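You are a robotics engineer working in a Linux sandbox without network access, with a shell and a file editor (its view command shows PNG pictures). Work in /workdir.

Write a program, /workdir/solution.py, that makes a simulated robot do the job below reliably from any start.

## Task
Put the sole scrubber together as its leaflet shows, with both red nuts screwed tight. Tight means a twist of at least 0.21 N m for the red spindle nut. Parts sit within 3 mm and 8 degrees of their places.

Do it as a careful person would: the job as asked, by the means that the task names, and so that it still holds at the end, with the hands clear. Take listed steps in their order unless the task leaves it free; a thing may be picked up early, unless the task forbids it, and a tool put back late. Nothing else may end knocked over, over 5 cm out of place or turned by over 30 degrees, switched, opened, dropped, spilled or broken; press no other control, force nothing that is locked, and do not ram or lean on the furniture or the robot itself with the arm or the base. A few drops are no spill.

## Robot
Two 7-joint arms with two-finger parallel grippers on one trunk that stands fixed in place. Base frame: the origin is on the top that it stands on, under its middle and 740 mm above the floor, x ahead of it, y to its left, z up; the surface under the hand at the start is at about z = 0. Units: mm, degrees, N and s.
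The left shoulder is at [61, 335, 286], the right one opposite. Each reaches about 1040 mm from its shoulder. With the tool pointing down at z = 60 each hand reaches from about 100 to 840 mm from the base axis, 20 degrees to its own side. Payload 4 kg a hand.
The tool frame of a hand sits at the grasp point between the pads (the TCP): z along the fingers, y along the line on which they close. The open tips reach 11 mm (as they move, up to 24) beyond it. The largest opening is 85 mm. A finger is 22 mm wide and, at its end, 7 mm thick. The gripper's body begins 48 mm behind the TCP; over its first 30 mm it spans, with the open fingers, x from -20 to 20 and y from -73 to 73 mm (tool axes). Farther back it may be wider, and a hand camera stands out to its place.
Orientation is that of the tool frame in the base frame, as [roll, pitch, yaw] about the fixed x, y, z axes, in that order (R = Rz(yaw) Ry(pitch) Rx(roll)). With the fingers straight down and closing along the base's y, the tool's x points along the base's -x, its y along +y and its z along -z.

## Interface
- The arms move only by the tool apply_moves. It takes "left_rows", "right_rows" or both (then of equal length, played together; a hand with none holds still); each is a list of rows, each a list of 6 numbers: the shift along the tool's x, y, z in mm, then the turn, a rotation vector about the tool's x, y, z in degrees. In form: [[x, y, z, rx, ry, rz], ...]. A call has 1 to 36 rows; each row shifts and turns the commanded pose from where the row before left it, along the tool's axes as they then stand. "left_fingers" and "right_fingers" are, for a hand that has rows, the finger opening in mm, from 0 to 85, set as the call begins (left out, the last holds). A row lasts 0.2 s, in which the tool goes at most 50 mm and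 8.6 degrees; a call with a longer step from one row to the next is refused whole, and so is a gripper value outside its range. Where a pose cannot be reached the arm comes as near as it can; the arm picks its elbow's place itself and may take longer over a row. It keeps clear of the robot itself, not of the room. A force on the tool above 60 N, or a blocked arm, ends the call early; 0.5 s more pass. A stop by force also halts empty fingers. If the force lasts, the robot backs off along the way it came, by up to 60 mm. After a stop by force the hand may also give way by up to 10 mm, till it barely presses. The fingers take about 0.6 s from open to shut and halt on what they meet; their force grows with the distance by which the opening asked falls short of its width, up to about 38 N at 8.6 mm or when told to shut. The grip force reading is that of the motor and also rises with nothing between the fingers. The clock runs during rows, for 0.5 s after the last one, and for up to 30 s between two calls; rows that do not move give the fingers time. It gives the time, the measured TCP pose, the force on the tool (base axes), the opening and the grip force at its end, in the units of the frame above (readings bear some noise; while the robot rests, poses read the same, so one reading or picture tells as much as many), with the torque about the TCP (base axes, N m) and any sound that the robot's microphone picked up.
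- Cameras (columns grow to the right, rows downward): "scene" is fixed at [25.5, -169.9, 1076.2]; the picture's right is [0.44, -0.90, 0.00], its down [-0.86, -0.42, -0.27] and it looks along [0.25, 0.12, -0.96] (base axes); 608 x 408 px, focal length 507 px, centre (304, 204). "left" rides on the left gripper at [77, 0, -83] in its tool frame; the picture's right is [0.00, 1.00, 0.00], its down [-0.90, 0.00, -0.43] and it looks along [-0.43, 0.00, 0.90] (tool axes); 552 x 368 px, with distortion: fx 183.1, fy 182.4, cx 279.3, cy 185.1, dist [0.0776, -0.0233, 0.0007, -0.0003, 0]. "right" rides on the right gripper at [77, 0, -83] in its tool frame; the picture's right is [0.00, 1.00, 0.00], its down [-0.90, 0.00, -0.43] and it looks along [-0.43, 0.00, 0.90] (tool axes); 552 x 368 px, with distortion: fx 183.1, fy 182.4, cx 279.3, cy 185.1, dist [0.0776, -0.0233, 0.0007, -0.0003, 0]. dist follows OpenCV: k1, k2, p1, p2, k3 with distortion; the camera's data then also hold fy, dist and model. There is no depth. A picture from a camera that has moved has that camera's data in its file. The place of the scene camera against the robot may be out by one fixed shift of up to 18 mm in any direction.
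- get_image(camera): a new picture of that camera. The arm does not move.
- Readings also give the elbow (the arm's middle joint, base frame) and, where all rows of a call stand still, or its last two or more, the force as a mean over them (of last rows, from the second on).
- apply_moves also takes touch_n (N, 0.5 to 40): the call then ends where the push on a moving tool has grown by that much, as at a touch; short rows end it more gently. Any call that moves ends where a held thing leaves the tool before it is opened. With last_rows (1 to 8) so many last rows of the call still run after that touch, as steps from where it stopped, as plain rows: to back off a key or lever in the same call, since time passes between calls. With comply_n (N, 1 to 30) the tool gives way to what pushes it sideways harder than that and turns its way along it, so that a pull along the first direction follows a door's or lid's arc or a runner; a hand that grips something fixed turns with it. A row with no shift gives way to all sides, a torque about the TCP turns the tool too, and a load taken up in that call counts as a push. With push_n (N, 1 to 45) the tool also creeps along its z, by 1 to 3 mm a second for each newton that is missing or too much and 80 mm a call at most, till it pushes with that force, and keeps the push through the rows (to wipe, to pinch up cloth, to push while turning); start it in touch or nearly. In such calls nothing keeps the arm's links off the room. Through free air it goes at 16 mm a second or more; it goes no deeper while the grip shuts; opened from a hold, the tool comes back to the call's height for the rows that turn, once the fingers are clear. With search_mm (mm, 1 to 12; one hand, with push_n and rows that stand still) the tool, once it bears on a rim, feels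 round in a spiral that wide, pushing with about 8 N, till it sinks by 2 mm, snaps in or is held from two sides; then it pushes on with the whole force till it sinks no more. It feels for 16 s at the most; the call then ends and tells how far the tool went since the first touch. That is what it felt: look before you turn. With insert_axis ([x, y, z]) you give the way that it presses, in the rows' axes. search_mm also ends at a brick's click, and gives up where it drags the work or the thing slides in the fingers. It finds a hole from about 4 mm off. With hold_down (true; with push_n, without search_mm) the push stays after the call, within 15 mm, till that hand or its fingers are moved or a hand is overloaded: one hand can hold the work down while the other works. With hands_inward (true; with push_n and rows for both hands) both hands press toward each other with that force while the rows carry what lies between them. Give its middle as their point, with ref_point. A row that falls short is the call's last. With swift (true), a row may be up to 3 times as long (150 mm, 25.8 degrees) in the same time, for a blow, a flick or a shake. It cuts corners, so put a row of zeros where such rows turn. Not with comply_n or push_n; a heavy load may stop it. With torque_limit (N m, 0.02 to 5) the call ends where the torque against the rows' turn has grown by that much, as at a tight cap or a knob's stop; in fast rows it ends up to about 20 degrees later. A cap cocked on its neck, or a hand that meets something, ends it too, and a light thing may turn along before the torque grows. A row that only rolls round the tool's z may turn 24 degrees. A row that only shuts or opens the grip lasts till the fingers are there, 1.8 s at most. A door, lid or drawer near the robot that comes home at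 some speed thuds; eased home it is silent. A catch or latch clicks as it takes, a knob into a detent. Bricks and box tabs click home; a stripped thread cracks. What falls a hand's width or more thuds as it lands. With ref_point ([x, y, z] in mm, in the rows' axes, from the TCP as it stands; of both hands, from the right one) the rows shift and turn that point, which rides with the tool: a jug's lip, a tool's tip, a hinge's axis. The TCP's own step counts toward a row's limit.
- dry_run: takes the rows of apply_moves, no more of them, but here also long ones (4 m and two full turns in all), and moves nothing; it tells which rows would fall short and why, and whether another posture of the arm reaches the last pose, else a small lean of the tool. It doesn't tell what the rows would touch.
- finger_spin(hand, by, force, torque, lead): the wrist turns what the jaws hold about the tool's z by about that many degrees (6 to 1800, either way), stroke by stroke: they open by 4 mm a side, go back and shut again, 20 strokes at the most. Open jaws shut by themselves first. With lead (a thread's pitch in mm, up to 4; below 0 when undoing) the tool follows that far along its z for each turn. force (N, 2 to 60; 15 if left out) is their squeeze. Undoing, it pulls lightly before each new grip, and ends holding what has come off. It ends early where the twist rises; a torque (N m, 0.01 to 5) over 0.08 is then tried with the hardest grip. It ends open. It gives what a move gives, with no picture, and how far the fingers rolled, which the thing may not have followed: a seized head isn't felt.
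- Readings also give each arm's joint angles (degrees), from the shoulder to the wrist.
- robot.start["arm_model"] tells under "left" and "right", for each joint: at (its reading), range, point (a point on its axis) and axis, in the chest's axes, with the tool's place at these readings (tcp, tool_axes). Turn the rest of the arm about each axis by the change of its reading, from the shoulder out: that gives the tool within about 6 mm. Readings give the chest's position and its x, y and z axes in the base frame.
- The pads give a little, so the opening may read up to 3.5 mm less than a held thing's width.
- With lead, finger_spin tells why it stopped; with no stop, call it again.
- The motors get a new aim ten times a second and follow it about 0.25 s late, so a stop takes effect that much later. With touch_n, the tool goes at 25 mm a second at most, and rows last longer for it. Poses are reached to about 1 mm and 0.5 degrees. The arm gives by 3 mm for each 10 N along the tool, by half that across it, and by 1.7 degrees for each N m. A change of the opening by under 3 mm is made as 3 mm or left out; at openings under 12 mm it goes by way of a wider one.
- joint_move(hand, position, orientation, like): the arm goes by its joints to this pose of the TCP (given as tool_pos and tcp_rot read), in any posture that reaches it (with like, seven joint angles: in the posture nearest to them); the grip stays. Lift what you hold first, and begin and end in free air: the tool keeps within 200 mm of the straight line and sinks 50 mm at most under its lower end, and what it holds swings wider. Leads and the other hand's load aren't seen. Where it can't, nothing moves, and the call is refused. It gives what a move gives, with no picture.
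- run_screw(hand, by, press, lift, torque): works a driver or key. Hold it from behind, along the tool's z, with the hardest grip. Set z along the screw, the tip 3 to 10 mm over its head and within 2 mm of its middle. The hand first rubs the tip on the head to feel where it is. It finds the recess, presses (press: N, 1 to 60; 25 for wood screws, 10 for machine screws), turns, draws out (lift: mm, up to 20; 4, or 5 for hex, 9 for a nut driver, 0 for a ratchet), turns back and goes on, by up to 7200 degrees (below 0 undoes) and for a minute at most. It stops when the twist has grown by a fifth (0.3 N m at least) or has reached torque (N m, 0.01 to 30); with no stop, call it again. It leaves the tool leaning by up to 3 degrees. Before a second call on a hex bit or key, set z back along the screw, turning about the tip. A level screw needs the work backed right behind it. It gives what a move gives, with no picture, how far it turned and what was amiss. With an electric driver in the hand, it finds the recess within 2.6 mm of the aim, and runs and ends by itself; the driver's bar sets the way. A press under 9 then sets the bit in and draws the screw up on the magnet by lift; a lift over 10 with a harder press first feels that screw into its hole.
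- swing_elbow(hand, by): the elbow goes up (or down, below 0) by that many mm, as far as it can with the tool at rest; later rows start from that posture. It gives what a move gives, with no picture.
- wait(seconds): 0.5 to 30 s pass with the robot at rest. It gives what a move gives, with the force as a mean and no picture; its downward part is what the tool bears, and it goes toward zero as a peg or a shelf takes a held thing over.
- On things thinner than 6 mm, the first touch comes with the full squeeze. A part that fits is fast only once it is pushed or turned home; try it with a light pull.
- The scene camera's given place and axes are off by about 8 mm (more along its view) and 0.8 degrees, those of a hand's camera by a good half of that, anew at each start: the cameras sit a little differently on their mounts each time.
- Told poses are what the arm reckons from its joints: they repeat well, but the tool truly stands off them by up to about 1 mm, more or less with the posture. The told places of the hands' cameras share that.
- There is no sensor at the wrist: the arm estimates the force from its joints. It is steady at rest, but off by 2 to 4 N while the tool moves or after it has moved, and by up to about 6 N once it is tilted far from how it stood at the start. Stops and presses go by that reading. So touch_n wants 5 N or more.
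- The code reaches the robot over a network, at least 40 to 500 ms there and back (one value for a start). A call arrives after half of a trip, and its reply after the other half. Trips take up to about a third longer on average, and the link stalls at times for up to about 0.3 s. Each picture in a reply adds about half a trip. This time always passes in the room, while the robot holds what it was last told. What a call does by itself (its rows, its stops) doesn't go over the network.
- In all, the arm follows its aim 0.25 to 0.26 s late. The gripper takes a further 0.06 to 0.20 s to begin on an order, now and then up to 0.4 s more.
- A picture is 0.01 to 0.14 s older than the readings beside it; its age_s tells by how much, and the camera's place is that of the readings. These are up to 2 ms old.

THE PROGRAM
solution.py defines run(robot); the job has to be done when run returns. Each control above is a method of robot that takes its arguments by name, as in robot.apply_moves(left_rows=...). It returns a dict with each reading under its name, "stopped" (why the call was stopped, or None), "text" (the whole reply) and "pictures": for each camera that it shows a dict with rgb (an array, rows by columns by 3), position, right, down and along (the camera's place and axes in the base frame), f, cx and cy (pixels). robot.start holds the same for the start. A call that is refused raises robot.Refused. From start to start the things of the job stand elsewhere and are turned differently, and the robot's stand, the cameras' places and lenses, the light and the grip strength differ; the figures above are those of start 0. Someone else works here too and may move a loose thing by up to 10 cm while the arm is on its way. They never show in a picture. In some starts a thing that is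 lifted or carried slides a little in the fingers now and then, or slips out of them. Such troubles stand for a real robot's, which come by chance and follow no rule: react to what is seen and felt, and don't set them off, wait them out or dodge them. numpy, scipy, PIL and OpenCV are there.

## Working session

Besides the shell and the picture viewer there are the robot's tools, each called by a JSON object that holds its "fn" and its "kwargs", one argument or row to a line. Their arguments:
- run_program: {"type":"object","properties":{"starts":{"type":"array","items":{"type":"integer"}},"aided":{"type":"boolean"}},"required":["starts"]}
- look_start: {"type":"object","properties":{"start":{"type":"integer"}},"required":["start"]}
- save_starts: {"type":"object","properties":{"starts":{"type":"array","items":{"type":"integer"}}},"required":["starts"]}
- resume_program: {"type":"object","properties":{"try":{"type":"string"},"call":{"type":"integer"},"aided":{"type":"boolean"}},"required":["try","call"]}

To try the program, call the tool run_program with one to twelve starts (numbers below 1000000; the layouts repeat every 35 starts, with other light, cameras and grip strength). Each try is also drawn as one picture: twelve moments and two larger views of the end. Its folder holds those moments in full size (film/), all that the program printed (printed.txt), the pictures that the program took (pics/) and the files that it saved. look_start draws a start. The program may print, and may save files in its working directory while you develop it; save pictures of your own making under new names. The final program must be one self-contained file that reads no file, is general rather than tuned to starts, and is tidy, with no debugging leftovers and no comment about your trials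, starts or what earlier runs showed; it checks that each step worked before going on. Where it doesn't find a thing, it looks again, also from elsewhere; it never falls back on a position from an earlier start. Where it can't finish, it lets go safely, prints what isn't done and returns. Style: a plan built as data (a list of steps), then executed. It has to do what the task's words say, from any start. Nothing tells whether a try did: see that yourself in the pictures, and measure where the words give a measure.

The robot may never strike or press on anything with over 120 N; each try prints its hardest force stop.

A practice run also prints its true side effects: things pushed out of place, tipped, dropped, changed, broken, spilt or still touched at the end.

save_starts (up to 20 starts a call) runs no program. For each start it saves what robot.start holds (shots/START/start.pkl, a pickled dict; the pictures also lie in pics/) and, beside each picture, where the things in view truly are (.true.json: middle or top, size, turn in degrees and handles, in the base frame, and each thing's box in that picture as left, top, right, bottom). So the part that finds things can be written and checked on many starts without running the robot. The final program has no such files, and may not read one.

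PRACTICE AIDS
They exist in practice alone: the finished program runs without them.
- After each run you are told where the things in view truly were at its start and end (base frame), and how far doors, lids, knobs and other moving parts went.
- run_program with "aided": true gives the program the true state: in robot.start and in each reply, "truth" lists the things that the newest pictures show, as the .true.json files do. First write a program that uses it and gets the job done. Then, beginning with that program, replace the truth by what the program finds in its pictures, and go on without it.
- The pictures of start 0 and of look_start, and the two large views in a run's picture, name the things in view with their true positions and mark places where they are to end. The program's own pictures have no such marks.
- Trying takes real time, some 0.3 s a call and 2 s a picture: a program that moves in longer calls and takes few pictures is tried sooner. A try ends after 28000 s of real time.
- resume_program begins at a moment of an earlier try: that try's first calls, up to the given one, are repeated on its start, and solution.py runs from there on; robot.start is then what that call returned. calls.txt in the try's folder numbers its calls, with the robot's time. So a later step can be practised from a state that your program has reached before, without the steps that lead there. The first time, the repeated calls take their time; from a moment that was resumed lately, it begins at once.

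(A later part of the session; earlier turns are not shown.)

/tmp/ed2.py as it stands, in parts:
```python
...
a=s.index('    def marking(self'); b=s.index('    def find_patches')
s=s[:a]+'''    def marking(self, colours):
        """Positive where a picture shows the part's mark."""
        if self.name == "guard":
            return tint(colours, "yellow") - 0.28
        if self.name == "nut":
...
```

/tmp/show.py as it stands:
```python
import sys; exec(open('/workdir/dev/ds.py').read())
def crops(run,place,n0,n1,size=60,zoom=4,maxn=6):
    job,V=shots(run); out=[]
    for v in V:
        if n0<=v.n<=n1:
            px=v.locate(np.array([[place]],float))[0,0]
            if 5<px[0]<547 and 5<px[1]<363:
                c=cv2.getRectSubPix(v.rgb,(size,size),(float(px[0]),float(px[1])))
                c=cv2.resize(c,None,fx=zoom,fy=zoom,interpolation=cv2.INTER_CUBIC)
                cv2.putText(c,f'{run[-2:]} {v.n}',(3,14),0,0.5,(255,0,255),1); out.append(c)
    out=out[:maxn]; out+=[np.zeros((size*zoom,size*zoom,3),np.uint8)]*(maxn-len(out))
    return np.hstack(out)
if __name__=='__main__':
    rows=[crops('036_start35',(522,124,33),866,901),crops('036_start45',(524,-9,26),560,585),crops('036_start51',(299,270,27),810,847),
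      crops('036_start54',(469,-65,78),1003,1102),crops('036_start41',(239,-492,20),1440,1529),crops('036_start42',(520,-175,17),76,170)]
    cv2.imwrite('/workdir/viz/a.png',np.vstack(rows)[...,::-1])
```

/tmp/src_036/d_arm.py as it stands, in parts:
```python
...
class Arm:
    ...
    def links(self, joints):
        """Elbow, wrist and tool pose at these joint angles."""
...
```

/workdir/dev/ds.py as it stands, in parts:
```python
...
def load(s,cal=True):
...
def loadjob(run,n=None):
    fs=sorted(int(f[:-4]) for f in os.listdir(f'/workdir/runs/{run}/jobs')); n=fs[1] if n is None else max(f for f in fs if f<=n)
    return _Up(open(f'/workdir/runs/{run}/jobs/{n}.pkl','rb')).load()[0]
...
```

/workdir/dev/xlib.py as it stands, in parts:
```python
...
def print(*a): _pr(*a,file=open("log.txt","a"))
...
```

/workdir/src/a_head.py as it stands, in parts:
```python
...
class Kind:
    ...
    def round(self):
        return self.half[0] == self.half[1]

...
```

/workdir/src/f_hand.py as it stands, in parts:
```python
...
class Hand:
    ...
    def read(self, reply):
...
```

```bash
cd /workdir && for s in 35 36 37 38 41 42 45 47 49 51 52 54; do echo "=== $s"; grep -E "DROP|DRAG|found|SETBACK|set_down|STOP stopped|^pick.*(axis [12].*|up \[[ -]*[01]\.[1-9])" runs/037_start$s/log.txt | grep -v "slipped out\|refused\|was found\|get to it" | grep -v "pick.*up \[0. 0. 1.\]" | sed 's/array//g; s/  */ /g' | awk '/DROP/{d=$0;next} /found/ && /\[-?0\. ?,? ?-?0\. ?,? 1\. ?\]/{next} {print}' | cut -c1-165 | awk '!s[$0]++' | head -14; done
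```

```text
=== 35
#281 found (([ 471.6 , -402.86, 27.5 ]), ([-1., 0., 0.]), ([-0., 0., -1.])) truth ([471.0, -403.0, 28.0], 79.0, 90)
pick left [ 480. -405. 28.] up [-1. 0. 0.] axis 1 yaw 167 lean 50 spare 16.0 gap 16.4
#298 set_down
#507 found (([454.55, 29.44, 77.17]), ([-1., 0., 0.]), ([-0., 0., -1.])) truth ([454.0, 29.0, 78.0], 20.0, 90)
pick right [458. 21. 77.] up [-1. 0. 0.] axis 1 yaw 294 lean 50 spare 16.0 gap 0.6
!! #518 t=1590.5 SETBACK in pick: the fingers met something on their way to the blue ring
pick right [458. 21. 77.] up [-1. 0. 0.] axis 1 yaw 114 lean -40 spare 16.0 gap 1.7
#533 set_down
=== 36
#420 t=1126.9 apply_moves STOP stopped in row 3 (right hand): the held thing left the tool; the commanded pose is now the measured one ['heard: thud']
#514 found (([434.11, 22.27, 75.97]), ([-0.99, 0. , 0.11]), ([ 0.03, -0.11, -0.99])) truth ([433.0, 23.0, 78.0], 17.0, 90)
pick right [432. 31. 75.] up [-1. 0. 0.1] axis 1 yaw 286 lean 40 spare 16.0 gap 0.4
!! #521 t=1492.1 SETBACK in pick: the fingers met something on their way to the white ring
#524 DRAG white ring [434.11 22.27 75.97] left [ 0. 0. -1.] [-193.19 -51.76 0. ]
#580 found (([416.81, 22. , 74.65]), ([-0.99, 0. , 0.11]), ([ 0.02, -0.11, -0.99])) truth ([417.0, 22.0, 77.0], 10.0, 90)
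pick left [415. 31. 74.] up [-1. 0. 0.1] axis 1 yaw 281 lean 10 spare 16.0 gap 1.3
#591 set_down
#634 found (([ 405.01, -283.93, 27.5 ]), ([-1., 0., 0.]), ([ 0., -0., -1.])) truth ([405.0, -283.0, 28.0], -120.0, 90)
pick right [ 397. -279. 27.] up [-1. 0. 0.] axis 1 yaw 150 lean -40 spare 16.0 gap 27.7
#645 set_down
!! #797 t=2398.8 SETBACK in insert: the part does not go into its seat
#798 set_down
#963 found (([263.68, -30.32, 6.79]), ([ 0. , 0.99, -0.14]), ([ 0.12, -0.99, 0. ])) truth ([263.0, -30.0, 7.0], 7.0, 99)
=== 37
#133 t=317.6 apply_moves STOP stopped in row 3 (left hand): the held thing left the tool; the commanded pose is now the measured one ['heard: thud']
#280 set_down
#481 t=1265.0 apply_moves STOP stopped in row 3 (right hand): the held thing left the tool; the commanded pose is now the measured one []
#514 DRAG black ring [225.7 52.19 9. ] right [ 0. 0. -1.] [ 15.53 -57.96 0. ]
!! #553 t=1493.8 SETBACK in pick: the black ring was not seen where it lay
#899 t=2391.6 apply_moves STOP stopped in row 4 (right hand): the held thing left the tool; the commanded pose is now the measured one ['heard: thud']
#930 DRAG flange [ 312.97 -196.26 4.5 ] left [ 0. 0. -1.] [ 42.43 -42.43 0. ]
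!! #1097 t=2938.2 SETBACK in insert: the part does not go into its seat
#1098 set_down
#1213 found (([310.99, 332.67, 6.79]), ([-0. , 0.99, -0.14]), ([ 0.61, 0.79, -0. ])) truth ([312.0, 332.0, 7.0], 143.0, 99)
pick left [287. 351. 11.] up [-0. 1. -0.1] axis 2 yaw 52 lean 0 spare 16.0 gap 22.7
#1225 set_down
#1256 found (([205.98, -4.86, 6.79]), ([ 0. , 0.99, -0.14]), ([0.5 , 0.87, 0. ])) truth ([206.0, -6.0, 7.0], 150.0, 99)
pick left [179. 10. 11.] up [ 0. 1. -0.1] axis 2 yaw 60 lean -30 spare 16.0 gap 32.5
=== 38
!! #294 t=674.1 SETBACK in insert: the part does not go into its seat
#295 set_down
#531 found None truth None
#673 found None truth None
#793 found None truth None
#913 found None truth None
#1033 found None truth None
#1153 found None truth None
#1273 found None truth None
#1393 found None truth None
#1513 found None truth None
#1633 found None truth None
#1753 found None truth None
#1873 found None truth None
=== 41
!! #122 t=280.9 SETBACK in pick: the fingers met something on their way to the brush
!! #137 t=307.9 SETBACK in pick: the brush was not seen where it lay
!! #186 t=456.7 SETBACK in pick: the brush was not seen where it lay
#220 DRAG brush [128.85 -12.56 16. ] left [ 0. 0. -1.] [30. 51.96 0. ]
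#667 found (([424.11, 218.52, 6.79]), ([ 0. , 0.99, -0.14]), ([0.81, 0.59, 0. ])) truth ([424.0, 218.0, 7.0], -54.0, 99)
pick right [406. 243. 11.] up [ 0. 1. -0.1] axis 2 yaw 36 lean -20 spare 16.0 gap 14.1
#680 t=1808.2 apply_moves STOP stopped in row 1 (right hand): the held thing left the tool; the commanded pose is now the measured one []
#715 found (([420.93, 217.69, 6.79]), ([ 0. , 0.99, -0.14]), ([0.81, 0.59, 0. ])) truth ([421.0, 217.0, 7.0], -54.0, 99)
pick left [403. 242. 11.] up [ 0. 1. -0.1] axis 2 yaw 36 lean 30 spare 16.0 gap 35.5
#727 t=1961.0 apply_moves STOP stopped in row 2 (left hand): the held thing left the tool; the commanded pose is now the measured one []
#759 found (([433.89, 201.47, 6.79]), ([ 0. , 0.99, -0.14]), ([0.93, 0.38, 0. ])) truth ([434.0, 201.0, 7.0], -68.0, 99)
#759 DRAG guard [433.89 201.47 6.79] right [ 0. 0. -1.] [-42.43 42.43 0. ]
#797 found (([391.54, 244.46, 6.79]), ([ 0. , 0.99, -0.14]), ([0.93, 0.38, 0. ])) truth ([392.0, 244.0, 7.0], -68.0, 99)
pick right [380. 273. 11.] up [ 0. 1. -0.1] axis 2 yaw 22 lean -20 spare 16.0 gap 35.2
=== 42
#618 found (([ 334.91, -294.89, 6.79]), ([ 0. , 0.99, -0.14]), ([-0.2 , 0.98, 0. ])) truth ([335.0, -294.0, 10.0], 12.0, 88)
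pick right [ 305. -301. 11.] up [ 0. 1. -0.1] axis 2 yaw 282 lean 40 spare 16.0 gap 2.7
#629 set_down
#659 found (([ 246.39, -317.89, 45. ]), ([-1., -0., 0.]), ([ 0., 0., -1.])) truth ([247.0, -317.0, 45.0], -80.0, 90)
pick right [ 216. -323. 45.] up [-1. -0. 0.] axis 1 yaw 190 lean -20 spare 16.0 gap 15.2
#670 set_down
#790 found (([237.3 , -62.34, 7. ]), ([-0., 0., -1.]), ([ 0.99, 0.12, -0. ])) truth ([237.0, -62.0, 7.0], 112.0, 180)
#802 set_down
#832 found (([244.17, -1.05, 15. ]), ([-1., 0., 0.]), ([-0., -0., -1.])) truth ([244.0, 0.0, 15.0], 0.0, 90)
pick left [244. 6. 15.] up [-1. 0. 0.] axis 1 yaw 268 lean 50 spare 16.0 gap 33.2
#848 set_down
=== 45
#200 set_down
!! #268 t=710.0 SETBACK in pick: the brush was not seen where it lay
#423 t=1119.5 apply_moves STOP stopped in row 2 (right hand): the held thing left the tool; the commanded pose is now the measured one []
#555 t=1464.1 apply_moves STOP stopped in row 4 (right hand): the held thing left the tool; the commanded pose is now the measured one ['heard: thud']
!! #970 t=2629.2 SETBACK in route: there is no free way for the arm
#972 found (([ 4.9 , -64.6 , 16.86]), ([-0.71, 0. , 0.71]), ([-0.4 , -0.59, -0.71])) truth ([4.0, -63.0, 20.0], 167.0, 63)
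#972 DRAG flange [ 4.9 -64.6 16.86] left [-0.75 0.43 -0.5 ] [120. 0. 0.]
#1104 found None truth None
#1199 found (([603.59, 463.68, 115.26]), ([-0.88, 0. , 0.47]), ([-0.45, 0.15, -0.88])) truth ([428.0, 60.0, 61.0], -90.0, 0)
pick left [607. 462. 113.] up [-0.9 0. 0.5] axis 1 yaw 161 lean 50 spare 16.0 gap -9.1
!! #1209 t=3519.3 SETBACK in take: the fingers did not close well on the flange
#1321 found None truth None
#1432 found None truth None
#1548 found None truth None
=== 47
!! #288 t=731.0 SETBACK in pick: the black ring was not seen where it lay
#912 found (([ 268.44, -171.76, 6.79]), ([ 0. , 0.99, -0.14]), ([ 0.62, -0.78, 0. ])) truth ([268.0, -171.0, 7.0], 38.0, 99)
pick right [ 292. -153. 11.] up [ 0. 1. -0.1] axis 2 yaw 128 lean -40 spare 16.0 gap 18.6
#923 t=2419.7 apply_moves STOP stopped in row 4 (right hand): the held thing left the tool; the commanded pose is now the measured one ['heard: thud']
#956 found (([ 260.35, -185.06, 6.79]), ([-0. , 0.99, -0.14]), ([ 0.63, -0.78, -0. ])) truth ([260.0, -185.0, 7.0], 39.0, 99)
pick left [ 284. -166. 11.] up [-0. 1. -0.1] axis 2 yaw 309 lean -30 spare 16.0 gap 14.1
#969 t=2562.5 apply_moves STOP stopped in row 1 (left hand): the held thing left the tool; the commanded pose is now the measured one []
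!! #970 t=2563.9 SETBACK in take: the fingers did not close well on the guard
#1005 found (([ 247.48, -203.95, 6.79]), ([-0. , 0.99, -0.14]), ([ 0.63, -0.77, -0. ])) truth ([247.0, -204.0, 7.0], 39.0, 99)
#1005 DRAG guard [ 247.48 -203.95 6.79] left [ 0. 0. -1.] [-42.43 42.43 0. ]
#1047 found (([ 205.15, -161. , 6.79]), ([ 0. , 0.99, -0.14]), ([ 0.63, -0.78, 0. ])) truth ([205.0, -161.0, 7.0], 39.0, 99)
pick left [ 229. -142. 11.] up [ 0. 1. -0.1] axis 2 yaw 129 lean -20 spare 16.0 gap 40.7
#1062 set_down
#1098 found (([ 396.41, -286.84, 45. ]), ([-1., 0., 0.]), ([-0., -0., -1.])) truth ([396.0, -287.0, 45.0], -30.0, 90)
=== 49
pick right [413. -40. 47.] up [-0. -0. 1.] axis 1 yaw 268 lean 0 spare 16.0 gap 7.6
#231 set_down
#911 found (([ 222.15, -134.5 , 7. ]), ([-0., 0., -1.]), ([-0.78, -0.62, -0. ])) truth ([223.0, -134.0, 7.0], -158.0, 180)
#926 set_down
#955 found (([240.41, -38.45, 15. ]), ([-1., 0., 0.]), ([ 0., 0., -1.])) truth ([241.0, -39.0, 15.0], 150.0, 90)
pick right [237. -44. 15.] up [-1. 0. 0.] axis 1 yaw 238 lean -40 spare 16.0 gap 16.2
#970 set_down
#1085 found (([329.5 , 35.18, 7. ]), ([-0., 0., -1.]), ([-0.8, 0.6, -0. ])) truth ([330.0, 36.0, 7.0], -155.0, 180)
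#1100 set_down
#1136 found (([154.89, 117.21, 15. ]), ([-1., 0., 0.]), ([-0., 0., -1.])) truth ([155.0, 117.0, 15.0], -119.0, 90)
pick right [161. 114. 15.] up [-1. 0. 0.] axis 2 yaw 242 lean 0 spare 16.0 gap 41.6
#1152 set_down
#1189 found (([160.03, 118.33, 15. ]), ([-1., 0., 0.]), ([-0., -0., -1.])) truth ([160.0, 119.0, 15.0], 0.0, 90)
pick left [160. 125. 15.] up [-1. 0. 0.] axis 1 yaw 89 lean -40 spare 16.0 gap 29.0
=== 51
#364 set_down
#686 set_down
#944 DRAG nut [511.04 9.55 7. ] left [-0.15 -0.09 -0.98] [ 0. 200. 0.]
!! #999 t=2804.3 SETBACK in mount: the nut is not in its seat
=== 52
#413 found (([464.55, 125.91, 27.5 ]), ([-1., 0., 0.]), ([-0., 0., -1.])) truth ([465.0, 127.0, 28.0], 47.0, 90)
pick right [471. 120. 28.] up [-1. 0. 0.] axis 1 yaw 138 lean 50 spare 16.0 gap 2.5
#428 set_down
#579 found (([471.02, -89.31, 27.5 ]), ([-1., 0., 0.]), ([-0., 0., -1.])) truth ([472.0, -89.0, 28.0], -111.0, 90)
#579 DRAG white ring [471.02 -89.31 27.5 ] right [ 0. 0. -1.] [ 0. 60. 0.]
#634 found (([ 466.44, -101.51, 27.5 ]), ([-1., 0., 0.]), ([-0., 0., -1.])) truth ([467.0, -101.0, 27.0], -108.0, 90)
pick right [ 475. -104. 28.] up [-1. 0. 0.] axis 1 yaw 164 lean 0 spare 16.0 gap -5.6
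#645 set_down
#687 found (([ 478.86, -402.04, 27.5 ]), ([-1., 0., 0.]), ([ 0., -0., -1.])) truth ([480.0, -402.0, 28.0], -121.0, 90)
pick left [ 471. -397. 27.] up [-1. 0. 0.] axis 1 yaw 149 lean 50 spare 16.0 gap 47.0
#703 set_down
=== 54
#370 found (([ 524.63, -198.85, 27.67]), ([-0.82, 0. , 0.58]), ([-0.58, 0. , -0.82])) truth ([525.0, -199.0, 28.0], -127.0, 60)
#370 DRAG black ring [ 524.63 -198.85 27.67] right [ 0. 0. -1.] [ -0. -200. 0.]
#401 found (([ 521. , -203.3, 26.3]), ([-0.71, 0. , 0.71]), ([-0.71, -0.02, -0.71])) truth ([521.0, -204.0, 27.0], -137.0, 49)
pick right [ 527. -203. 20.] up [-0.7 0. 0.7] axis 1 yaw 182 lean 10 spare 16.0 gap -3.2
#412 set_down
#877 found (([ 271.91, -304.47, 6.79]), ([-0. , 0.99, -0.14]), ([-0.57, -0.82, -0. ])) truth ([272.0, -304.0, 7.0], 146.0, 99)
pick right [ 297. -322. 11.] up [-0. 1. -0.1] axis 2 yaw 236 lean -20 spare 16.0 gap 28.9
#888 set_down
#889 t=2350.0 joint_move STOP stopped (right hand): the held thing left the tool; the commanded pose is now the measured one ['heard: thud']
#920 found (([ 277.36, -269.92, 6.79]), ([ 0. , 0.99, -0.14]), ([-0.41, -0.91, 0. ])) truth ([277.0, -270.0, 7.0], 156.0, 99)
pick right [ 305. -282. 11.] up [ 0. 1. -0.1] axis 2 yaw 246 lean -30 spare 16.0 gap 15.9
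#928 t=2468.6 apply_moves STOP stopped in row 1 (right hand): the force on the tool passed its limit at 60 N (the readings are from after the stop); the commanded po
!! #929 t=2469.8 SETBACK in take: the fingers did not close well on the guard
#963 found (([ 256.14, -264.98, 6.79]), ([-0. , 0.99, -0.14]), ([-0.4 , -0.92, -0. ])) truth ([256.0, -265.0, 7.0], 156.0, 99)
```

```bash
cd /workdir && for c in "36 797" "37 1097" "38 294"; do set -- $c; echo "=== $1"; grep -B4 "#$2 t=.*SETBACK" runs/037_start$1/log.txt | cut -c1-200;  done; python dev/calls.py 037_start38 258 272 ring | cut -c1-220
```

```text
=== 36
#742 look_round [255.55 139.49   4.5 ]
#752  found (array([255.5 , 139.46,   4.5 ]), array([0., 0., 1.]), array([-0.71,  0.71,  0.  ])) truth ([256.0, 139.0, 5.0], 133.0, 0)
pick left [314. -84.   0.] up [0. 0. 1.] axis None yaw 5 lean 0 spare 16.0 gap 21.6
  held #764 [314.03 -83.61] 175.6 w 39.1 in tool [-0.54  0.   25.  ] truth ([314.0, -84.0, 5.0], -96.0, 0)
!! #797 t=2398.8 SETBACK in insert: the part does not go into its seat
=== 37
  in: calls 5 foot 118.7 slid 0.2 seat [378.25 109.65 119.  ] 0 truth ([378.0, 110.0, 124.0], -90.0, 0)
== #1045 t=2842.9 mount guard -1
pick left [141. -61.   0.] up [0. 0. 1.] axis 1 yaw 51 lean 0 spare 16.0 gap 25.0
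  held #1060 [141.38 -60.8 ] 50.9 w 4.0 in tool [-0.77 -0.   65.2 ] truth ([142.0, -62.0, 31.0], 141.0, 0)
!! #1097 t=2938.2 SETBACK in insert: the part does not go into its seat
=== 38
pick left [ 193. -370.    0.] up [0. 0. 1.] axis None yaw 50 lean 10 spare 16.0 gap 15.7
  slant [ 25.   0. 100.]
  held #261 [ 193.51 -369.04] 20.9 w 54.3 in tool [-3.35  0.   24.49] truth ([193.0, -369.0, 9.0], -159.0, 0)
  slant [ 25.   0. 138.]
!! #294 t=674.1 SETBACK in insert: the part does not go into its seat
258 image left [([208.0, 68.0, 9.0], 177.0, 0)]
259 t=620.4 apply l 10 {'touch_n': 8} p [ 193.4 -368.6   24.4] r [ 180.  -10. -130.] w 70.9 g 0.0 F [ 0.2 -0.6 -1.4]   [([193.0, -370.0, 9.0], -159.0, 0)]
260 t=622.1 apply l 1 {'left_fingers': 0.0} p [ 194.1 -368.4   24.7] r [ 180.  -10. -130.] w 54.3 g 39.5 F [ 0.6  0.3 -0.8]   [([193.0, -369.0, 9.0], -159.0, 0)]
261 image left [([193.0, -369.0, 9.0], -159.0, 0)]
262 t=623.4 apply l 1 {'touch_n': 20} p [ 195.1 -366.6   36.6] r [ 180.  -10. -130.] w 54.3 g 40.3 F [ 1.5  1.1 -1.2]   [([194.0, -368.0, 21.0], -159.0, 0)]
263 t=625.5 apply l 2 {'touch_n': 20} p [ 220.3 -367.2   60.9] r [ 180.  -10. -130.] w 54.3 g 40.3 F [ 0.4  1.5 -1.4]   [([219.0, -368.0, 45.0], -159.0, 0)]
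264 t=630.5 apply l 4 {'touch_n': 20} p [ 220.3 -366.5  174.6] r [ 180.  -10. -130.] w 54.3 g 40.2 F [-0.1 -0.4 -3.2]   [([219.0, -368.0, 159.0], -159.0, 0)]
265 t=633.6 joint l   p [428.8 -99.  205.4] r [180. -10. -61.] w 54.3 g 39.4 F [ 0.1 -0.2 -1. ] q [47. 33. -1. 81. -2. 56. 14.]  [([429.0, -101.0, 190.0], -90.0, 0)]
266 dry_run every row is in reach
267 t=635.3 apply l 1 {'touch_n': 12} p [ 421.7 -102.6  181.7] r [180. -10. -61.] w 54.3 g 39.6 F [ 1.2 -0.9  0. ]   [([422.0, -104.0, 166.0], -90.0, 0)]
268 t=638.7 apply l 13 {'touch_n': 6} p [ 421.8 -103.7  168. ] r [180. -10. -61.] w 54.3 g 39.5 F [1.  1.5 0. ]  stopped in row 13 (left hand): the force on the tool changed by as muc [([422.0, -105.0, 153.0], -90.0, 0)]
269 t=639.6 apply l 1 {'touch_n': 15} p [428.1 -99.8 172.1] r [180. -10. -61.] w 54.3 g 39.2 F [ 0.2  0.2 -0.6]   [([429.0, -101.0, 157.0], -90.0, 0)]
270 t=643.4 apply l 36 {'touch_n': 6} p [428.2 -99.2 146.2] r [180. -10. -61.] w 54.3 g 39.9 F [-0.3  2.4  0.7]  stopped in row 16 (left hand): the force on the tool changed by as muc [([429.0, -101.0, 131.0], -90.0, 0)]
271 t=644.2 apply l 1 {'touch_n': 15} p [428.6 -99.5 150.7] r [180. -10. -61.] w 54.3 g 39.3 F [ 0.4  1.3 -1.6]   [([429.0, -101.0, 135.0], -90.0, 0)]
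272 t=645.8 apply l 26 {'touch_n': 6} p [428.4 -99.3 146.5] r [180. -10. -61.] w 54.3 g 39.6 F [1.1 0.3 0.3]  stopped in row 5 (left hand): the force on the tool changed by as much [([429.0, -101.0, 131.0], -90.0, 0)]
```

```bash
cd /workdir && tail -22 runs/037_start51/log.txt | cut -c1-200 | grep -v look_round; echo; grep -n "nut" runs/037_start49/log.txt | cut -c1-160 | grep -v "update" | head -30; grep -A3 "^pick" runs/037_start49/log.txt | tail -32 | grep "in: \|held" | cut -c1-200
```

```text
pick left [ 203. -190.    0.] up [0. 0. 1.] axis None yaw 105 lean 0 spare 16.0 gap 44.9
  route 2
  held #932 [ 203.   -190.38] 0.0 w 29.5 in tool [ 0.44  0.   28.3 ] truth ([203.0, -191.0, 7.0], -23.0, 0)
  in: calls 5 foot 135.4 slid 0.0 seat [427.21 -49.37 135.  ] 30 truth ([428.0, -50.0, 142.0], 7.0, 0)
  nut at 133.9 0.95 want 135.0
== #944 t=2622.6 mount nut 1
#944 DRAG nut [511.04   9.55   7.  ] left [-0.15 -0.09 -0.98] [  0. 200.   0.]
  slant [ 17.68  17.68 138.  ]
#955 search nut [511.04 109.55   7.  ]
update changed [('nut', array([511.,  16.]))]
#974  found (array([511.35,  15.72,   7.  ]), array([0., 0., 1.]), array([-0.8, -0.6,  0. ])) truth ([513.0, 15.0, 11.0], -44.0, 164)
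pick left [511.  16.   0.] up [0. 0. 1.] axis None yaw 0 lean 10 spare 16.0 gap -2.7
  held #986 [510.93  14.96] -143.1 w 29.2 in tool [-3.14  0.   28.58] truth ([513.0, 15.0, 11.0], -44.0, 164)
  in: calls 5 foot 141.6 slid -1.0 seat [427.37 110.63 135.  ] 0 truth ([428.0, 109.0, 135.0], 95.0, 180)
!! #999 NOT ON SEAT nut 1
  nut at 120.7 0.90 want 135.0
!! #999 t=2804.3 SETBACK in mount: the nut is not in its seat
== #999 t=2804.3 mount nut 1
  nut at 122.3 0.92 want 135.0

190:== #862 t=2512.8 mount nut -1
195:#877 DROP nut [ 359. -145.  199.] [55.  3.  0.]
197:!! #879 t=2548.9 SETBACK in mount: the nut has slipped out of the fingers
198:== #879 t=2548.9 mount nut -1
200:!! #888 NOT ON SEAT nut 4
201:  nut at 135.0 0.00 want 135.0
202:#888 search nut [ 359.14 -145.46  198.86]
210:#936 search nut [240.75 -38.7   15.  ]
217:#979 search nut [240. 200.   7.]
225:  nut at 123.9 0.95 want 135.0
226:== #1035 t=3076.6 mount nut 1
229:#1050 DROP nut [309. 149. 189.] [ 86. -67.   0.]
231:!! #1052 t=3110.5 SETBACK in mount: the nut has slipped out of the fingers
232:== #1052 t=3110.5 mount nut 1
234:!! #1062 NOT ON SEAT nut 4
235:  nut at 135.0 0.00 want 135.0
236:#1062 search nut [308.51 149.06 189.29]
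245:#1110 search nut [158.7  120.75  15.  ]
254:#1161 search nut [160.  118.5  15. ]
264:#1211 search nut [ 160. -120.    7.]
272:  nut at 136.1 0.95 want 135.0
  held #1017 [242.3   72.94] 0.0 w 30.0 in tool [ 1.1 -0.  28.6] truth ([241.0, 72.0, 7.0], 96.0, 180)
  in: calls 11 foot 131.7 slid -0.2 seat [ 427.62 -101.06  135.  ] -30 truth ([427.0, -100.0, 135.0], 66.0, 180)
  held #1046 [239.18 200.77] -46.6 w 30.0 in tool [-0.44  0.   28.5 ] truth ([239.0, 201.0, 7.0], -165.0, 2)
  held #1097 [328.58  34.93] -179.9 w 30.0 in tool [ 2.1   0.   14.45] truth ([330.0, 36.0, 7.0], -155.0, 179)
  held #1149 [161.29 113.36] -73.1 w 14.0 in tool [ 0.    7.   16.34] truth ([155.0, 117.0, 15.0], -117.0, 90)
  held #1198 [160.17 126.01] -148.1 w 28.8 in tool [-0.66  0.   23.08] truth ([160.0, 119.0, 15.0], 0.0, 90)
  held #1255 [ 160.24 -120.53] -0.8 w 30.0 in tool [ 0.41  0.   28.5 ] truth ([161.0, -120.0, 7.0], -75.0, 0)
  in: calls 5 foot 135.6 slid -0.2 seat [428.07  59.46 135.  ] 30 truth ([428.0, 60.0, 142.0], -44.0, 0)
```

```bash
cd /workdir && python dev/calls.py 037_start38 272 294 "black" | grep -v " l 1 " | cut -c1-115,190-260; python dev/calls.py 037_start36 764 797 flange | grep -v " l 1 " | cut -c1-115,190-260;  python dev/calls.py 037_start37 1060 1097 guard | grep -v " l 1 "| cut -c1-115,190-260
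```

```text
272 t=645.8 apply l 26 {'touch_n': 6} p [428.4 -99.3 146.5] r [180. -10. -61.] w 54.3 g 39.6 F [1.1 0.3 0.3]  stopp, -101.0, 131.0], -90.0, 0)]
274 t=648.1 apply l 26 {'touch_n': 6} p [429.  -99.7 147.2] r [180. -10. -61.] w 54.3 g 39.2 F [ 0.3 -0.3 -1. ]  st9.0, -101.0, 132.0], -90.0, 0)]
276 t=650.4 apply l 26 {'touch_n': 6} p [428.  -99.5 147. ] r [180. -10. -61.] w 54.3 g 39.5 F [2.5 1.8 0.7]  stopp, -101.0, 131.0], -90.0, 0)]
278 t=652.8 apply l 26 {'touch_n': 6} p [ 429.3 -100.   148. ] r [180. -10. -61.] w 54.3 g 39.9 F [-1.5  0.6 -0.4] [430.0, -102.0, 133.0], -90.0, 0)]
279 t=653.8 apply l 2 {'touch_n': 15} p [ 428.2 -100.7  151.3] r [180. -10. -55.] w 54.3 g 39.6 F [ 0.8  0.8 -0.4] 
280 t=655.4 apply l 27 {'touch_n': 6} p [428.7 -99.4 147.6] r [180. -10. -55.] w 54.3 g 39.8 F [1.  1.4 1. ]  stopp, -101.0, 132.0], -84.0, 0)]
281 t=656.6 apply l 3 {'touch_n': 15} p [ 429.4 -100.4  151. ] r [180. -10. -67.] w 54.3 g 39.8 F [ 2.7  0.  -1.1] 
282 t=658.3 apply l 27 {'touch_n': 6} p [428.2 -99.1 147. ] r [-180.  -10.  -67.] w 54.3 g 39.5 F [0.5 0.6 0.9]  st8.0, -101.0, 131.0], -96.0, 0)]
283 t=659.3 apply l 2 {'touch_n': 15} p [427.8 -99.5 151.8] r [180. -10. -61.] w 54.3 g 39.8 F [ 2.2 -0.5 -0.3]   [
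284 t=660.9 apply l 26 {'touch_n': 6} p [428.3 -99.  146. ] r [180. -10. -61.] w 54.3 g 39.8 F [-0.4 -0.2 -0.6]  st8.0, -101.0, 130.0], -90.0, 0)]
286 t=663.4 apply l 26 {'touch_n': 6} p [428.8 -99.9 147.2] r [-180.  -10.  -61.] w 54.3 g 39.0 F [0.3 1.8 1.2]  st9.0, -101.0, 132.0], -90.0, 0)]
288 t=665.7 apply l 26 {'touch_n': 6} p [ 429.9 -101.1  149.5] r [180. -10. -61.] w 54.3 g 39.5 F [ 1.1 -0.5  0.1] [430.0, -103.0, 134.0], -90.0, 0)]
290 t=668.4 apply l 28 {'touch_n': 6} p [428.7 -99.2 146.6] r [180. -10. -61.] w 54.3 g 39.8 F [-0.9 -0.2  1.2]  st9.0, -101.0, 131.0], -90.0, 0)]
291 t=669.5 apply l 3 {'touch_n': 15} p [ 429.1 -100.8  150.3] r [-180.  -10.  -48.] w 54.3 g 39.6 F [0.9 0.1 0.6] 
292 t=671.0 apply l 26 {'touch_n': 6} p [428.8 -99.9 148.6] r [-180.  -10.  -49.] w 54.3 g 39.7 F [-0.4 -0.6  0.3] [429.0, -101.0, 133.0], -78.0, 0)]
293 t=672.6 apply l 5 {'touch_n': 15} p [ 430.  -100.   152.4] r [180. -10. -72.] w 54.3 g 39.6 F [ 0.8 -1.  -1.8] 
294 t=674.1 apply l 27 {'touch_n': 6} p [428.9 -99.8 148.5] r [180. -10. -72.] w 54.3 g 39.7 F [0.4 0.3 2.5]  stopp, -101.0, 133.0], -102.0, 0)]
764 image left [([256.0, 139.0, 5.0], 133.0, 0)]
767 t=2345.6 apply l 4 {'touch_n': 20} p [313.7 -83.3 175. ] r [ 180.    0. -175.] w 39.1 g 44.9 F [1.2 0.  0.9]   
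768 t=2350.9 joint l   p [ 427.9 -100.   204.9] r [-180.    0.  -81.] w 39.1 g 44.3 F [1.  0.4 0.4] q [49. 39. -0. 
769 dry_run every row is in reach
771 t=2356.3 apply l 13 {'touch_n': 6} p [ 420.1 -101.6  168.7] r [-180.    0.  -81.] w 39.1 g 44.1 F [ 1.1 -0.8  1c [([420.0, -101.0, 148.0], -2.0, 0)]
773 t=2361.6 apply l 16 {'touch_n': 6} p [ 427.9 -100.5  146.8] r [-180.    0.  -81.] w 39.1 g 45.1 F [1.1 0.8 1.2]([428.0, -100.0, 124.0], -2.0, 0)]
775 t=2364.5 apply l 5 {'touch_n': 6} p [ 427.9 -100.7  147. ] r [-180.    0.  -81.] w 39.1 g 44.4 F [1.  0.6 2.1] [428.0, -100.0, 124.0], -2.0, 0)]
777 t=2367.6 apply l 5 {'touch_n': 6} p [ 427.8 -100.   147.2] r [-180.    0.  -81.] w 39.1 g 45.2 F [ 1.4 -0.8  1. [([428.0, -100.0, 124.0], -2.0, 0)]
779 t=2370.6 apply l 6 {'touch_n': 6} p [ 428.2 -100.   147.2] r [-180.    0.  -81.] w 39.1 g 44.3 F [-0.3 -0.5  1. [([428.0, -100.0, 124.0], -2.0, 0)]
781 t=2373.3 apply l 6 {'touch_n': 6} p [ 427.7 -100.4  146.9] r [-180.    0.  -81.] w 39.1 g 44.6 F [ 2.3 -0.3  2. [([428.0, -100.0, 124.0], -2.0, 0)]
782 t=2374.5 apply l 2 {'touch_n': 15} p [ 428.  -100.1  150.8] r [180.   0. -74.] w 39.1 g 44.6 F [1.5 0.6 0.1]   
783 t=2376.4 apply l 5 {'touch_n': 6} p [ 428.1 -100.2  147. ] r [180.   0. -74.] w 39.1 g 44.5 F [1.  0.1 1.1]  st8.0, -100.0, 124.0], 4.0, 0)]
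784 t=2377.9 apply l 3 {'touch_n': 15} p [ 428.  -100.3  150.6] r [180.   0. -86.] w 39.1 g 44.8 F [ 0.7 -0.2 -0.1]
785 t=2379.5 apply l 5 {'touch_n': 6} p [ 428.1 -100.1  149.8] r [-180.    0.  -86.] w 39.1 g 44.8 F [ 1.2 -0.3  1. [([428.0, -100.0, 126.0], -7.0, 0)]
786 t=2380.7 apply l 2 {'touch_n': 15} p [ 429.4 -102.1  153.8] r [-180.    0.  -80.] w 39.1 g 44.5 F [ 0.7 -0.4  0
787 t=2382.6 apply l 7 {'touch_n': 6} p [ 428.5 -100.7  149.8] r [180.   0. -80.] w 39.1 g 45.0 F [ 0.2 -0.2  0.4] [428.0, -101.0, 126.0], -2.0, 0)]
789 t=2385.9 apply l 7 {'touch_n': 6} p [428.7 -99.8 147.2] r [180.   0. -80.] w 39.1 g 44.9 F [-0.6 -2.5  2.9]  st8.0, -100.0, 124.0], -2.0, 0)]
791 t=2389.1 apply l 6 {'touch_n': 6} p [427.7 -99.9 147. ] r [-180.    0.  -80.] w 39.1 g 44.7 F [ 0.7 -2.4  1.1] [428.0, -100.0, 124.0], -2.0, 0)]
793 t=2392.1 apply l 5 {'touch_n': 6} p [ 427.8 -100.6  147.1] r [-180.    0.  -80.] w 39.1 g 44.3 F [ 1.7 -0.3  0. [([428.0, -100.0, 124.0], -2.0, 0)]
794 t=2393.5 apply l 3 {'touch_n': 15} p [ 428.2 -100.   148.6] r [-180.    0.  -69.] w 39.1 g 44.3 F [ 1.9  0.3 -3
795 t=2395.3 apply l 5 {'touch_n': 6} p [ 428.2 -100.   148.6] r [180.   0. -70.] w 39.1 g 44.7 F [0.9 1.7 0.5]  st8.0, -100.0, 125.0], 8.0, 0)]
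796 t=2397.1 apply l 5 {'touch_n': 15} p [ 428.8 -100.4  152.8] r [180.  -0. -92.] w 39.1 g 44.4 F [0.8 0.4 1.2]   
797 t=2398.8 apply l 6 {'touch_n': 6} p [ 428.2 -100.2  150.6] r [180.  -0. -92.] w 39.1 g 45.1 F [ 0.6 -0.2  2.1] [428.0, -100.0, 127.0], -14.0, 0)]
1063 t=2880.1 apply l 4 {'touch_n': 20} p [140.8 -60.6 216. ] r [-180.    0. -129.] w 4.0 g 19.6 F [ 0.   0.3 -1. ]
1064 t=2886.1 joint l   p [ 378.2 -104.5  245.3] r [180.   0.  -0.] w 4.0 g 19.5 F [-2.5  0.3  1.2] q [ 54.  34.   
1065 dry_run every row is in reach
1066 t=2891.1 apply l 4 {'touch_n': 12} p [ 378.9 -107.9  135.8] r [180.   0.   0.] w 4.0 g 19.1 F [-0.9  0.9  2.6]
1067 t=2894.3 apply l 13 {'touch_n': 9} p [ 378.4 -108.4  121.9] r [180.   0.   0.] w 4.0 g 19.2 F [-2.1  3.3 10.8]
1069 t=2897.2 apply l 14 {'touch_n': 5} p [ 378.6 -104.4  122. ] r [180.   0.   0.] w 4.0 g 18.9 F [-0.4  1.7  1.4]([379.0, -104.0, 88.0], -90.0, 0)]
1071 t=2900.1 apply l 15 {'touch_n': 5} p [ 377.2 -104.5  121.7] r [180.   0.   0.] w 4.0 g 19.2 F [0.  0.9 2. ]  s78.0, -104.0, 88.0], -90.0, 0)]
1073 t=2903.0 apply l 14 {'touch_n': 5} p [ 379.5 -104.8  121.8] r [180.   0.   0.] w 4.0 g 19.9 F [-0.5  1.5  0.4]([380.0, -105.0, 88.0], -90.0, 0)]
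1075 t=2905.7 apply l 14 {'touch_n': 5} p [ 378.3 -105.4  122.1] r [180.   0.   0.] w 4.0 g 19.1 F [-0.8  1.2  1.8]([379.0, -105.0, 88.0], -90.0, 0)]
1077 t=2908.6 apply l 15 {'touch_n': 5} p [ 378.4 -103.1  122. ] r [180.   0.   0.] w 4.0 g 19.3 F [-1.8  1.   2.2]([379.0, -103.0, 88.0], -90.0, 0)]
1079 t=2911.6 apply l 15 {'touch_n': 5} p [ 376.5 -104.2  122. ] r [180.   0.   0.] w 4.0 g 19.5 F [-0.5  0.5  1.8]([377.0, -105.0, 88.0], -90.0, 0)]
1081 t=2914.7 apply l 15 {'touch_n': 5} p [ 380.1 -104.6  121.8] r [180.   0.   0.] w 4.0 g 19.0 F [-1.   0.7  2.1]([381.0, -105.0, 88.0], -90.0, 0)]
1083 t=2917.4 apply l 14 {'touch_n': 5} p [ 377.3 -105.4  121.9] r [180.   0.   0.] w 4.0 g 19.7 F [-0.1  1.1  1.7]([378.0, -105.0, 88.0], -90.0, 0)]
1085 t=2920.4 apply l 15 {'touch_n': 5} p [ 379.4 -105.3  121.9] r [180.   0.   0.] w 4.0 g 19.3 F [-0.7  1.   2.4]([380.0, -105.0, 88.0], -90.0, 0)]
1087 t=2923.2 apply l 14 {'touch_n': 5} p [ 379.9 -103.9  122. ] r [180.   0.   0.] w 4.0 g 19.3 F [0.  1.6 2.6]  s81.0, -104.0, 88.0], -90.0, 0)]
1089 t=2926.3 apply l 15 {'touch_n': 5} p [ 377.5 -103.9  122. ] r [180.   0.   0.] w 4.0 g 19.7 F [0.1 1.7 2.1]  s78.0, -104.0, 88.0], -90.0, 0)]
1091 t=2929.3 apply l 15 {'touch_n': 5} p [ 378.5 -104.3  122. ] r [180.   0.   1.] w 4.0 g 19.4 F [-0.2  1.8  1.1]([379.0, -104.0, 88.0], -89.0, 0)]
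1093 t=2932.3 apply l 15 {'touch_n': 5} p [ 378.5 -104.7  122. ] r [-180.    0.   -1.] w 4.0 g 19.5 F [0.2 1.1 2.1]([379.0, -105.0, 88.0], -91.0, 0)]
1095 t=2935.2 apply l 15 {'touch_n': 5} p [ 375.1 -104.6  121.9] r [-180.    0.   -0.] w 4.0 g 19.1 F [-0.2  1.1  2h [([376.0, -104.0, 88.0], -90.0, 0)]
1097 t=2938.2 apply l 15 {'touch_n': 5} p [ 381.5 -104.7  122.1] r [-180.    0.   -0.] w 4.0 g 19.2 F [-1.3  1.2  2h [([382.0, -105.0, 88.0], -90.0, 0)]
```

```bash
cd /workdir && cat > /tmp/a4.py <<'E'
exec(open('/tmp/show.py').read().split("if __name__")[0])
rows=[crops('037_start49',(223,-134,7),895,925,size=40,zoom=5,maxn=6),crops('037_start49',(241,-39,15),945,965,size=40,zoom=5,maxn=6),crops('037_start49',(241,72,7),990,1016,size=40,zoom=5,maxn=6),
crops('037_start49',(161,-120,7),1225,1254,size=40,zoom=5,maxn=6),crops('037_start51',(513,15,11),964,986,size=40,zoom=5,maxn=6)]
cv2.imwrite('/workdir/viz/a.png',np.vstack(rows)[...,::-1])
E
python /tmp/a4.py; sed -n 202,225p runs/037_start49/log.txt | cut -c1-200 | grep -v look_round
```

```text
#888 search nut [ 359.14 -145.46  198.86]
update changed [('nut', array([243.,  71.])), ('nut', array([ 223., -134.]))]
#911  found (array([ 222.15, -134.5 ,    7.  ]), array([-0.,  0., -1.]), array([-0.78, -0.62, -0.  ])) truth ([223.0, -134.0, 7.0], -158.0, 180)
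pick left [ 222. -135.   14.] up [-0.  0. -1.] axis None yaw 35 lean 50 spare 16.0 gap 14.0
  held #923 [ 222.8  -133.88] -145.1 w 29.2 in tool [-1.49 -0.   15.63] truth ([223.0, -134.0, 7.0], -159.0, 180)
#926 set_down
#936 search nut [240.75 -38.7   15.  ]
#955  found (array([240.41, -38.45,  15.  ]), array([-1.,  0.,  0.]), array([ 0.,  0., -1.])) truth ([241.0, -39.0, 15.0], 150.0, 90)
pick right [237. -44.  15.] up [-1.  0.  0.] axis 1 yaw 238 lean -40 spare 16.0 gap 16.2
  held #967 [236.98 -43.98] 20.4 w 29.2 in tool [-0.66  0.   23.08] truth ([241.0, -38.0, 15.0], 149.0, 90)
#970 set_down
#979 search nut [240. 200.   7.]
update changed [('nut', array([243.,  71.])), ('nut', array([239., 201.]))]
#1002  found (array([239.54, 200.96,   7.  ]), array([0., 0., 1.]), array([ 0.69, -0.73,  0.  ])) truth ([240.0, 201.0, 7.0], -165.0, 0)
pick right [243.  71.   0.] up [0. 0. 1.] axis None yaw 245 lean 0 spare 16.0 gap 44.9
  held #1017 [242.3   72.94] 0.0 w 30.0 in tool [ 1.1 -0.  28.6] truth ([241.0, 72.0, 7.0], 96.0, 180)
  in: calls 11 foot 131.7 slid -0.2 seat [ 427.62 -101.06  135.  ] -30 truth ([427.0, -100.0, 135.0], 66.0, 180)
  nut at 123.9 0.95 want 135.0
```

View /workdir/viz/a.png

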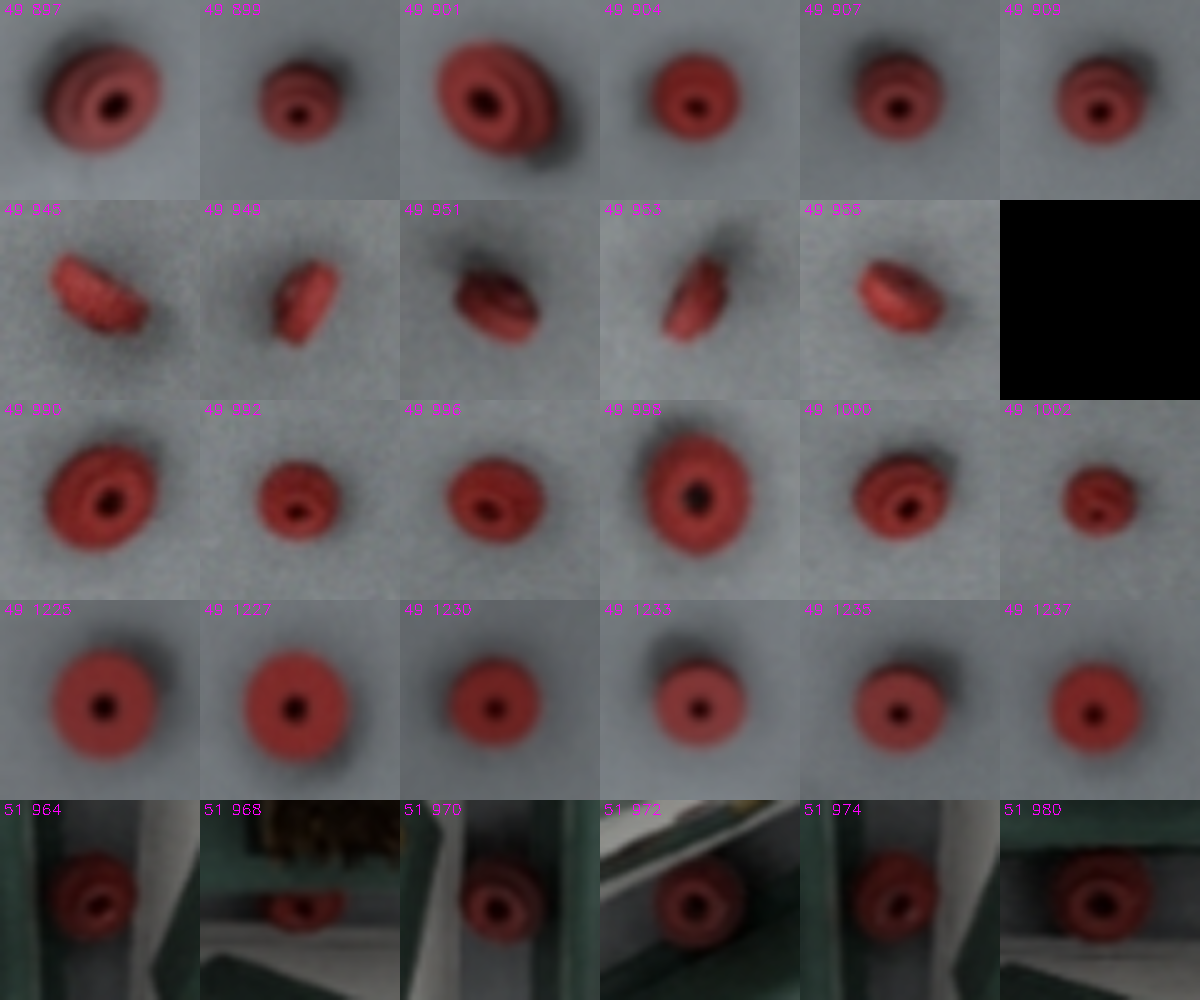

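```bash
cd /workdir && for c in "41 122" "41 186" "45 268" "47 288" "37 553"; do set -- $c; echo "=== $1"; grep -v "look_round\|update ch\|slant" runs/037_start$1/log.txt | grep -B3 -A5 "#$2 t=.*SETBACK"  | sed 's/array//g; s/  */ /g' | cut -c1-170;  done; python dev/calls.py 037_start41 117 122 brush | cut -c1-130,190-260
```

```text
=== 41
 in: calls 5 foot 75.3 slid -0.0 seat [428.35 59.68 56. ] 0 truth ([428.0, 60.0, 61.0], -90.0, 0)
== #113 t=264.1 mount brush 0
pick right [190. -12. 0.] up [0. 0. 1.] axis 1 yaw 251 lean 0 spare 16.0 gap 56.1
!! #122 t=280.9 SETBACK in pick: the fingers met something on their way to the brush
== #125 t=288.8 mount brush 0
pick left [190. -12. 0.] up [0. 0. 1.] axis 1 yaw 71 lean 0 spare 16.0 gap 56.1
!! #137 t=307.9 SETBACK in pick: the brush was not seen where it lay
== #137 t=307.9 mount brush 0
!! #146 NOT ON SEAT brush 4
=== 41
 route 2
#171 found (([129.47, -12.79, 16. ]), ([0., 0., 1.]), ([0.14, 0.99, 0. ])) truth ([129.0, -13.0, 16.0], -9.0, 0)
pick right [129. -13. 0.] up [0. 0. 1.] axis 1 yaw 262 lean -40 spare 16.0 gap 15.8
!! #186 t=456.7 SETBACK in pick: the brush was not seen where it lay
== #188 t=463.2 mount brush 0
!! #198 NOT ON SEAT brush 4
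#198 search brush [131.05 -13.16 0. ]
 route 2
 route 2
=== 45
 in: calls 5 foot 75.5 slid -0.0 seat [426.84 60.04 56. ] -90 truth ([428.0, 60.0, 61.0], -90.0, 0)
== #260 t=697.3 mount brush 0
pick left [ 188. -217. 0.] up [0. 0. 1.] axis 1 yaw 153 lean 0 spare 16.0 gap 37.7
!! #268 t=710.0 SETBACK in pick: the brush was not seen where it lay
== #270 t=715.3 mount brush 0
!! #280 NOT ON SEAT brush 4
#280 search brush [ 186.18 -216.99 0. ]
#305 found (([ 221.03, -158.05, 16. ]), ([0., 0., 1.]), ([-0.86, 0.51, 0. ])) truth ([222.0, -157.0, 16.0], 60.0, 0)
pick left [ 221. -158. 0.] up [0. 0. 1.] axis 1 yaw 329 lean 0 spare 16.0 gap 35.6
=== 47
#257 search black ring [231.04 193.12 174.03]
#279 found (([230.01, 155.14, 9. ]), ([-0., 0., 1.]), ([ 1., -0., -0.])) truth ([230.0, 155.0, 9.0], -138.0, 0)
pick left [ 322. -376. 0.] up [0. 0. 1.] axis None yaw 110 lean 10 spare 16.0 gap 33.9
!! #288 t=731.0 SETBACK in pick: the black ring was not seen where it lay
== #290 t=736.5 mount black ring -1
!! #299 NOT ON SEAT black ring 4
#299 search black ring [ 321.75 -375.93 0. ]
#325 found (([ 278.27, -404.09, 9. ]), ([-0., 0., 1.]), ([ 0.7 , 0.71, -0. ])) truth ([278.0, -404.0, 9.0], 69.0, 0)
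pick right [230. 155. 0.] up [-0. 0. 1.] axis None yaw 140 lean 0 spare 16.0 gap 46.1
=== 37
#525 search black ring [233.46 23.21 9. ]
#545 found (([241.53, -6.4 , 9. ]), ([-0., 0., 1.]), ([-0.71, 0.71, -0. ])) truth ([242.0, -6.0, 9.0], 134.0, 0)
pick right [242. -6. 0.] up [-0. 0. 1.] axis None yaw 220 lean 0 spare 16.0 gap 16.8
!! #553 t=1493.8 SETBACK in pick: the black ring was not seen where it lay
== #555 t=1499.2 mount black ring 1
!! #566 NOT ON SEAT black ring 4
#566 search black ring [241.42 -6.48 0. ]
#586 found (([235.19, 65.78, 9. ]), ([0., 0., 1.]), ([-1., 0., 0.])) truth ([235.0, 66.0, 9.0], 134.0, 0)
pick right [235. 66. 0.] up [0. 0. 1.] axis None yaw 345 lean 0 spare 16.0 gap 41.5
117 t=270.5 apply r 1 {'right_fingers': 85.0} p [189.9 -12.  187. ] r [180.   0.  71.] w 85.2 g 0.1 F [1.2 1.7 0. ]   [([189.0, -1
118 image right [([189.0, -12.0, 16.0], -19.0, 0)]
119 t=275.3 apply r 3 {'touch_n': 12, 'right_fingers': 61.0} p [189.8 -12.3 111.8] r [180.   0.  71.] w 61.2 g 0.0 F [0.6 1.1 1.3]
120 t=277.1 apply r 1 {'touch_n': 12, 'right_fingers': 61.0} p [189.9 -12.3  87. ] r [180.   0.  71.] w 61.2 g 0.0 F [-0.6  1.6  1
121 image right [([189.0, -12.0, 16.0], -19.0, 0)]
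122 t=280.9 apply r 11 {'touch_n': 8} p [190.2 -11.9  50.3] r [180.   0.  71.] w 61.2 g 0.1 F [0.8 1.2 2.6]  stopped in row 11 (ri -13.0, 16.0], -9.0, 0)]
```

```bash
cd /workdir && cat > /tmp/a5.py <<'E'
exec(open('/workdir/dev/ds.py').read())
import re
for d in sorted(glob.glob('/workdir/runs/03[3-7]_start*')):
    L=open(d+'/log.txt').read()
    if 'REFUSED' not in L: continue
    job=loadjob(os.path.basename(d)); arms={h.name:h.arm for h in job.hands}; seen=set()
    f=open(d+'/rec.pkl','rb')
    while True:
        try: n,kw,r=pickle.load(f)
        except EOFError: break
        if isinstance(r,dict) and 'left_tool_pos' in r: last=r
        if isinstance(r,str) and n=='joint_move' and str(kw) not in seen:
            seen.add(str(kw)); h=kw['hand']; a=np.array(last[h+'_joint angles']); b=np.array(kw['like'])
            P=np.array([arms[h].links(q)[2].p for q in np.linspace(a,b,9)]); W=np.array([arms[h].links(q)[1] for q in np.linspace(a,b,9)])
            print(d[-11:],h,r[:60],a.round(),b.round()); print('  z',P[:,2].round(),'r',np.hypot(*P[:,:2].T).round(),'wrist r',np.hypot(*W[:,:2].T).round(), 'dev',np.linalg.norm(P-np.linspace(P[0],P[-1],9),axis=1).max().round())
E
python /tmp/a5.py
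```

```text
Traceback (most recent call last):
  File "/tmp/a5.py", line 4, in <module>
    L=open(d+'/log.txt').read()
      ~~~~^^^^^^^^^^^^^^
FileNotFoundError: [Errno 2] No such file or directory: '/workdir/runs/034_start3/log.txt'
```

```bash
cd /workdir && sed -i "s/03\[3-7\]_start/03[3567]_start/" /tmp/a5.py && python /tmp/a5.py
```

```text
037_start36 right it found no way there; nothing moved [ 68.  26.  -2. 103.  18.  67.  15.] [ 50.  63.  -0.  61. -49. 108. 138.]
  z [177. 164. 156. 152. 152. 158. 167. 180. 196.] r [263. 240. 217. 197. 184. 182. 192. 212. 237.] wrist r [222. 258. 295. 331. 367. 401. 434. 466. 496.] dev 58.0
037_start54 right it found no way there; nothing moved [ 48.  14.  -0. 129.  18.  65.   5.] [ 51.  57.  -0.  65. -44. 102. 137.]
  z [176. 174. 172. 171. 171. 174. 179. 187. 198.] r [353. 314. 275. 238. 210. 196. 198. 214. 237.] wrist r [279. 296. 318. 343. 371. 398. 425. 451. 475.] dev 18.0
```

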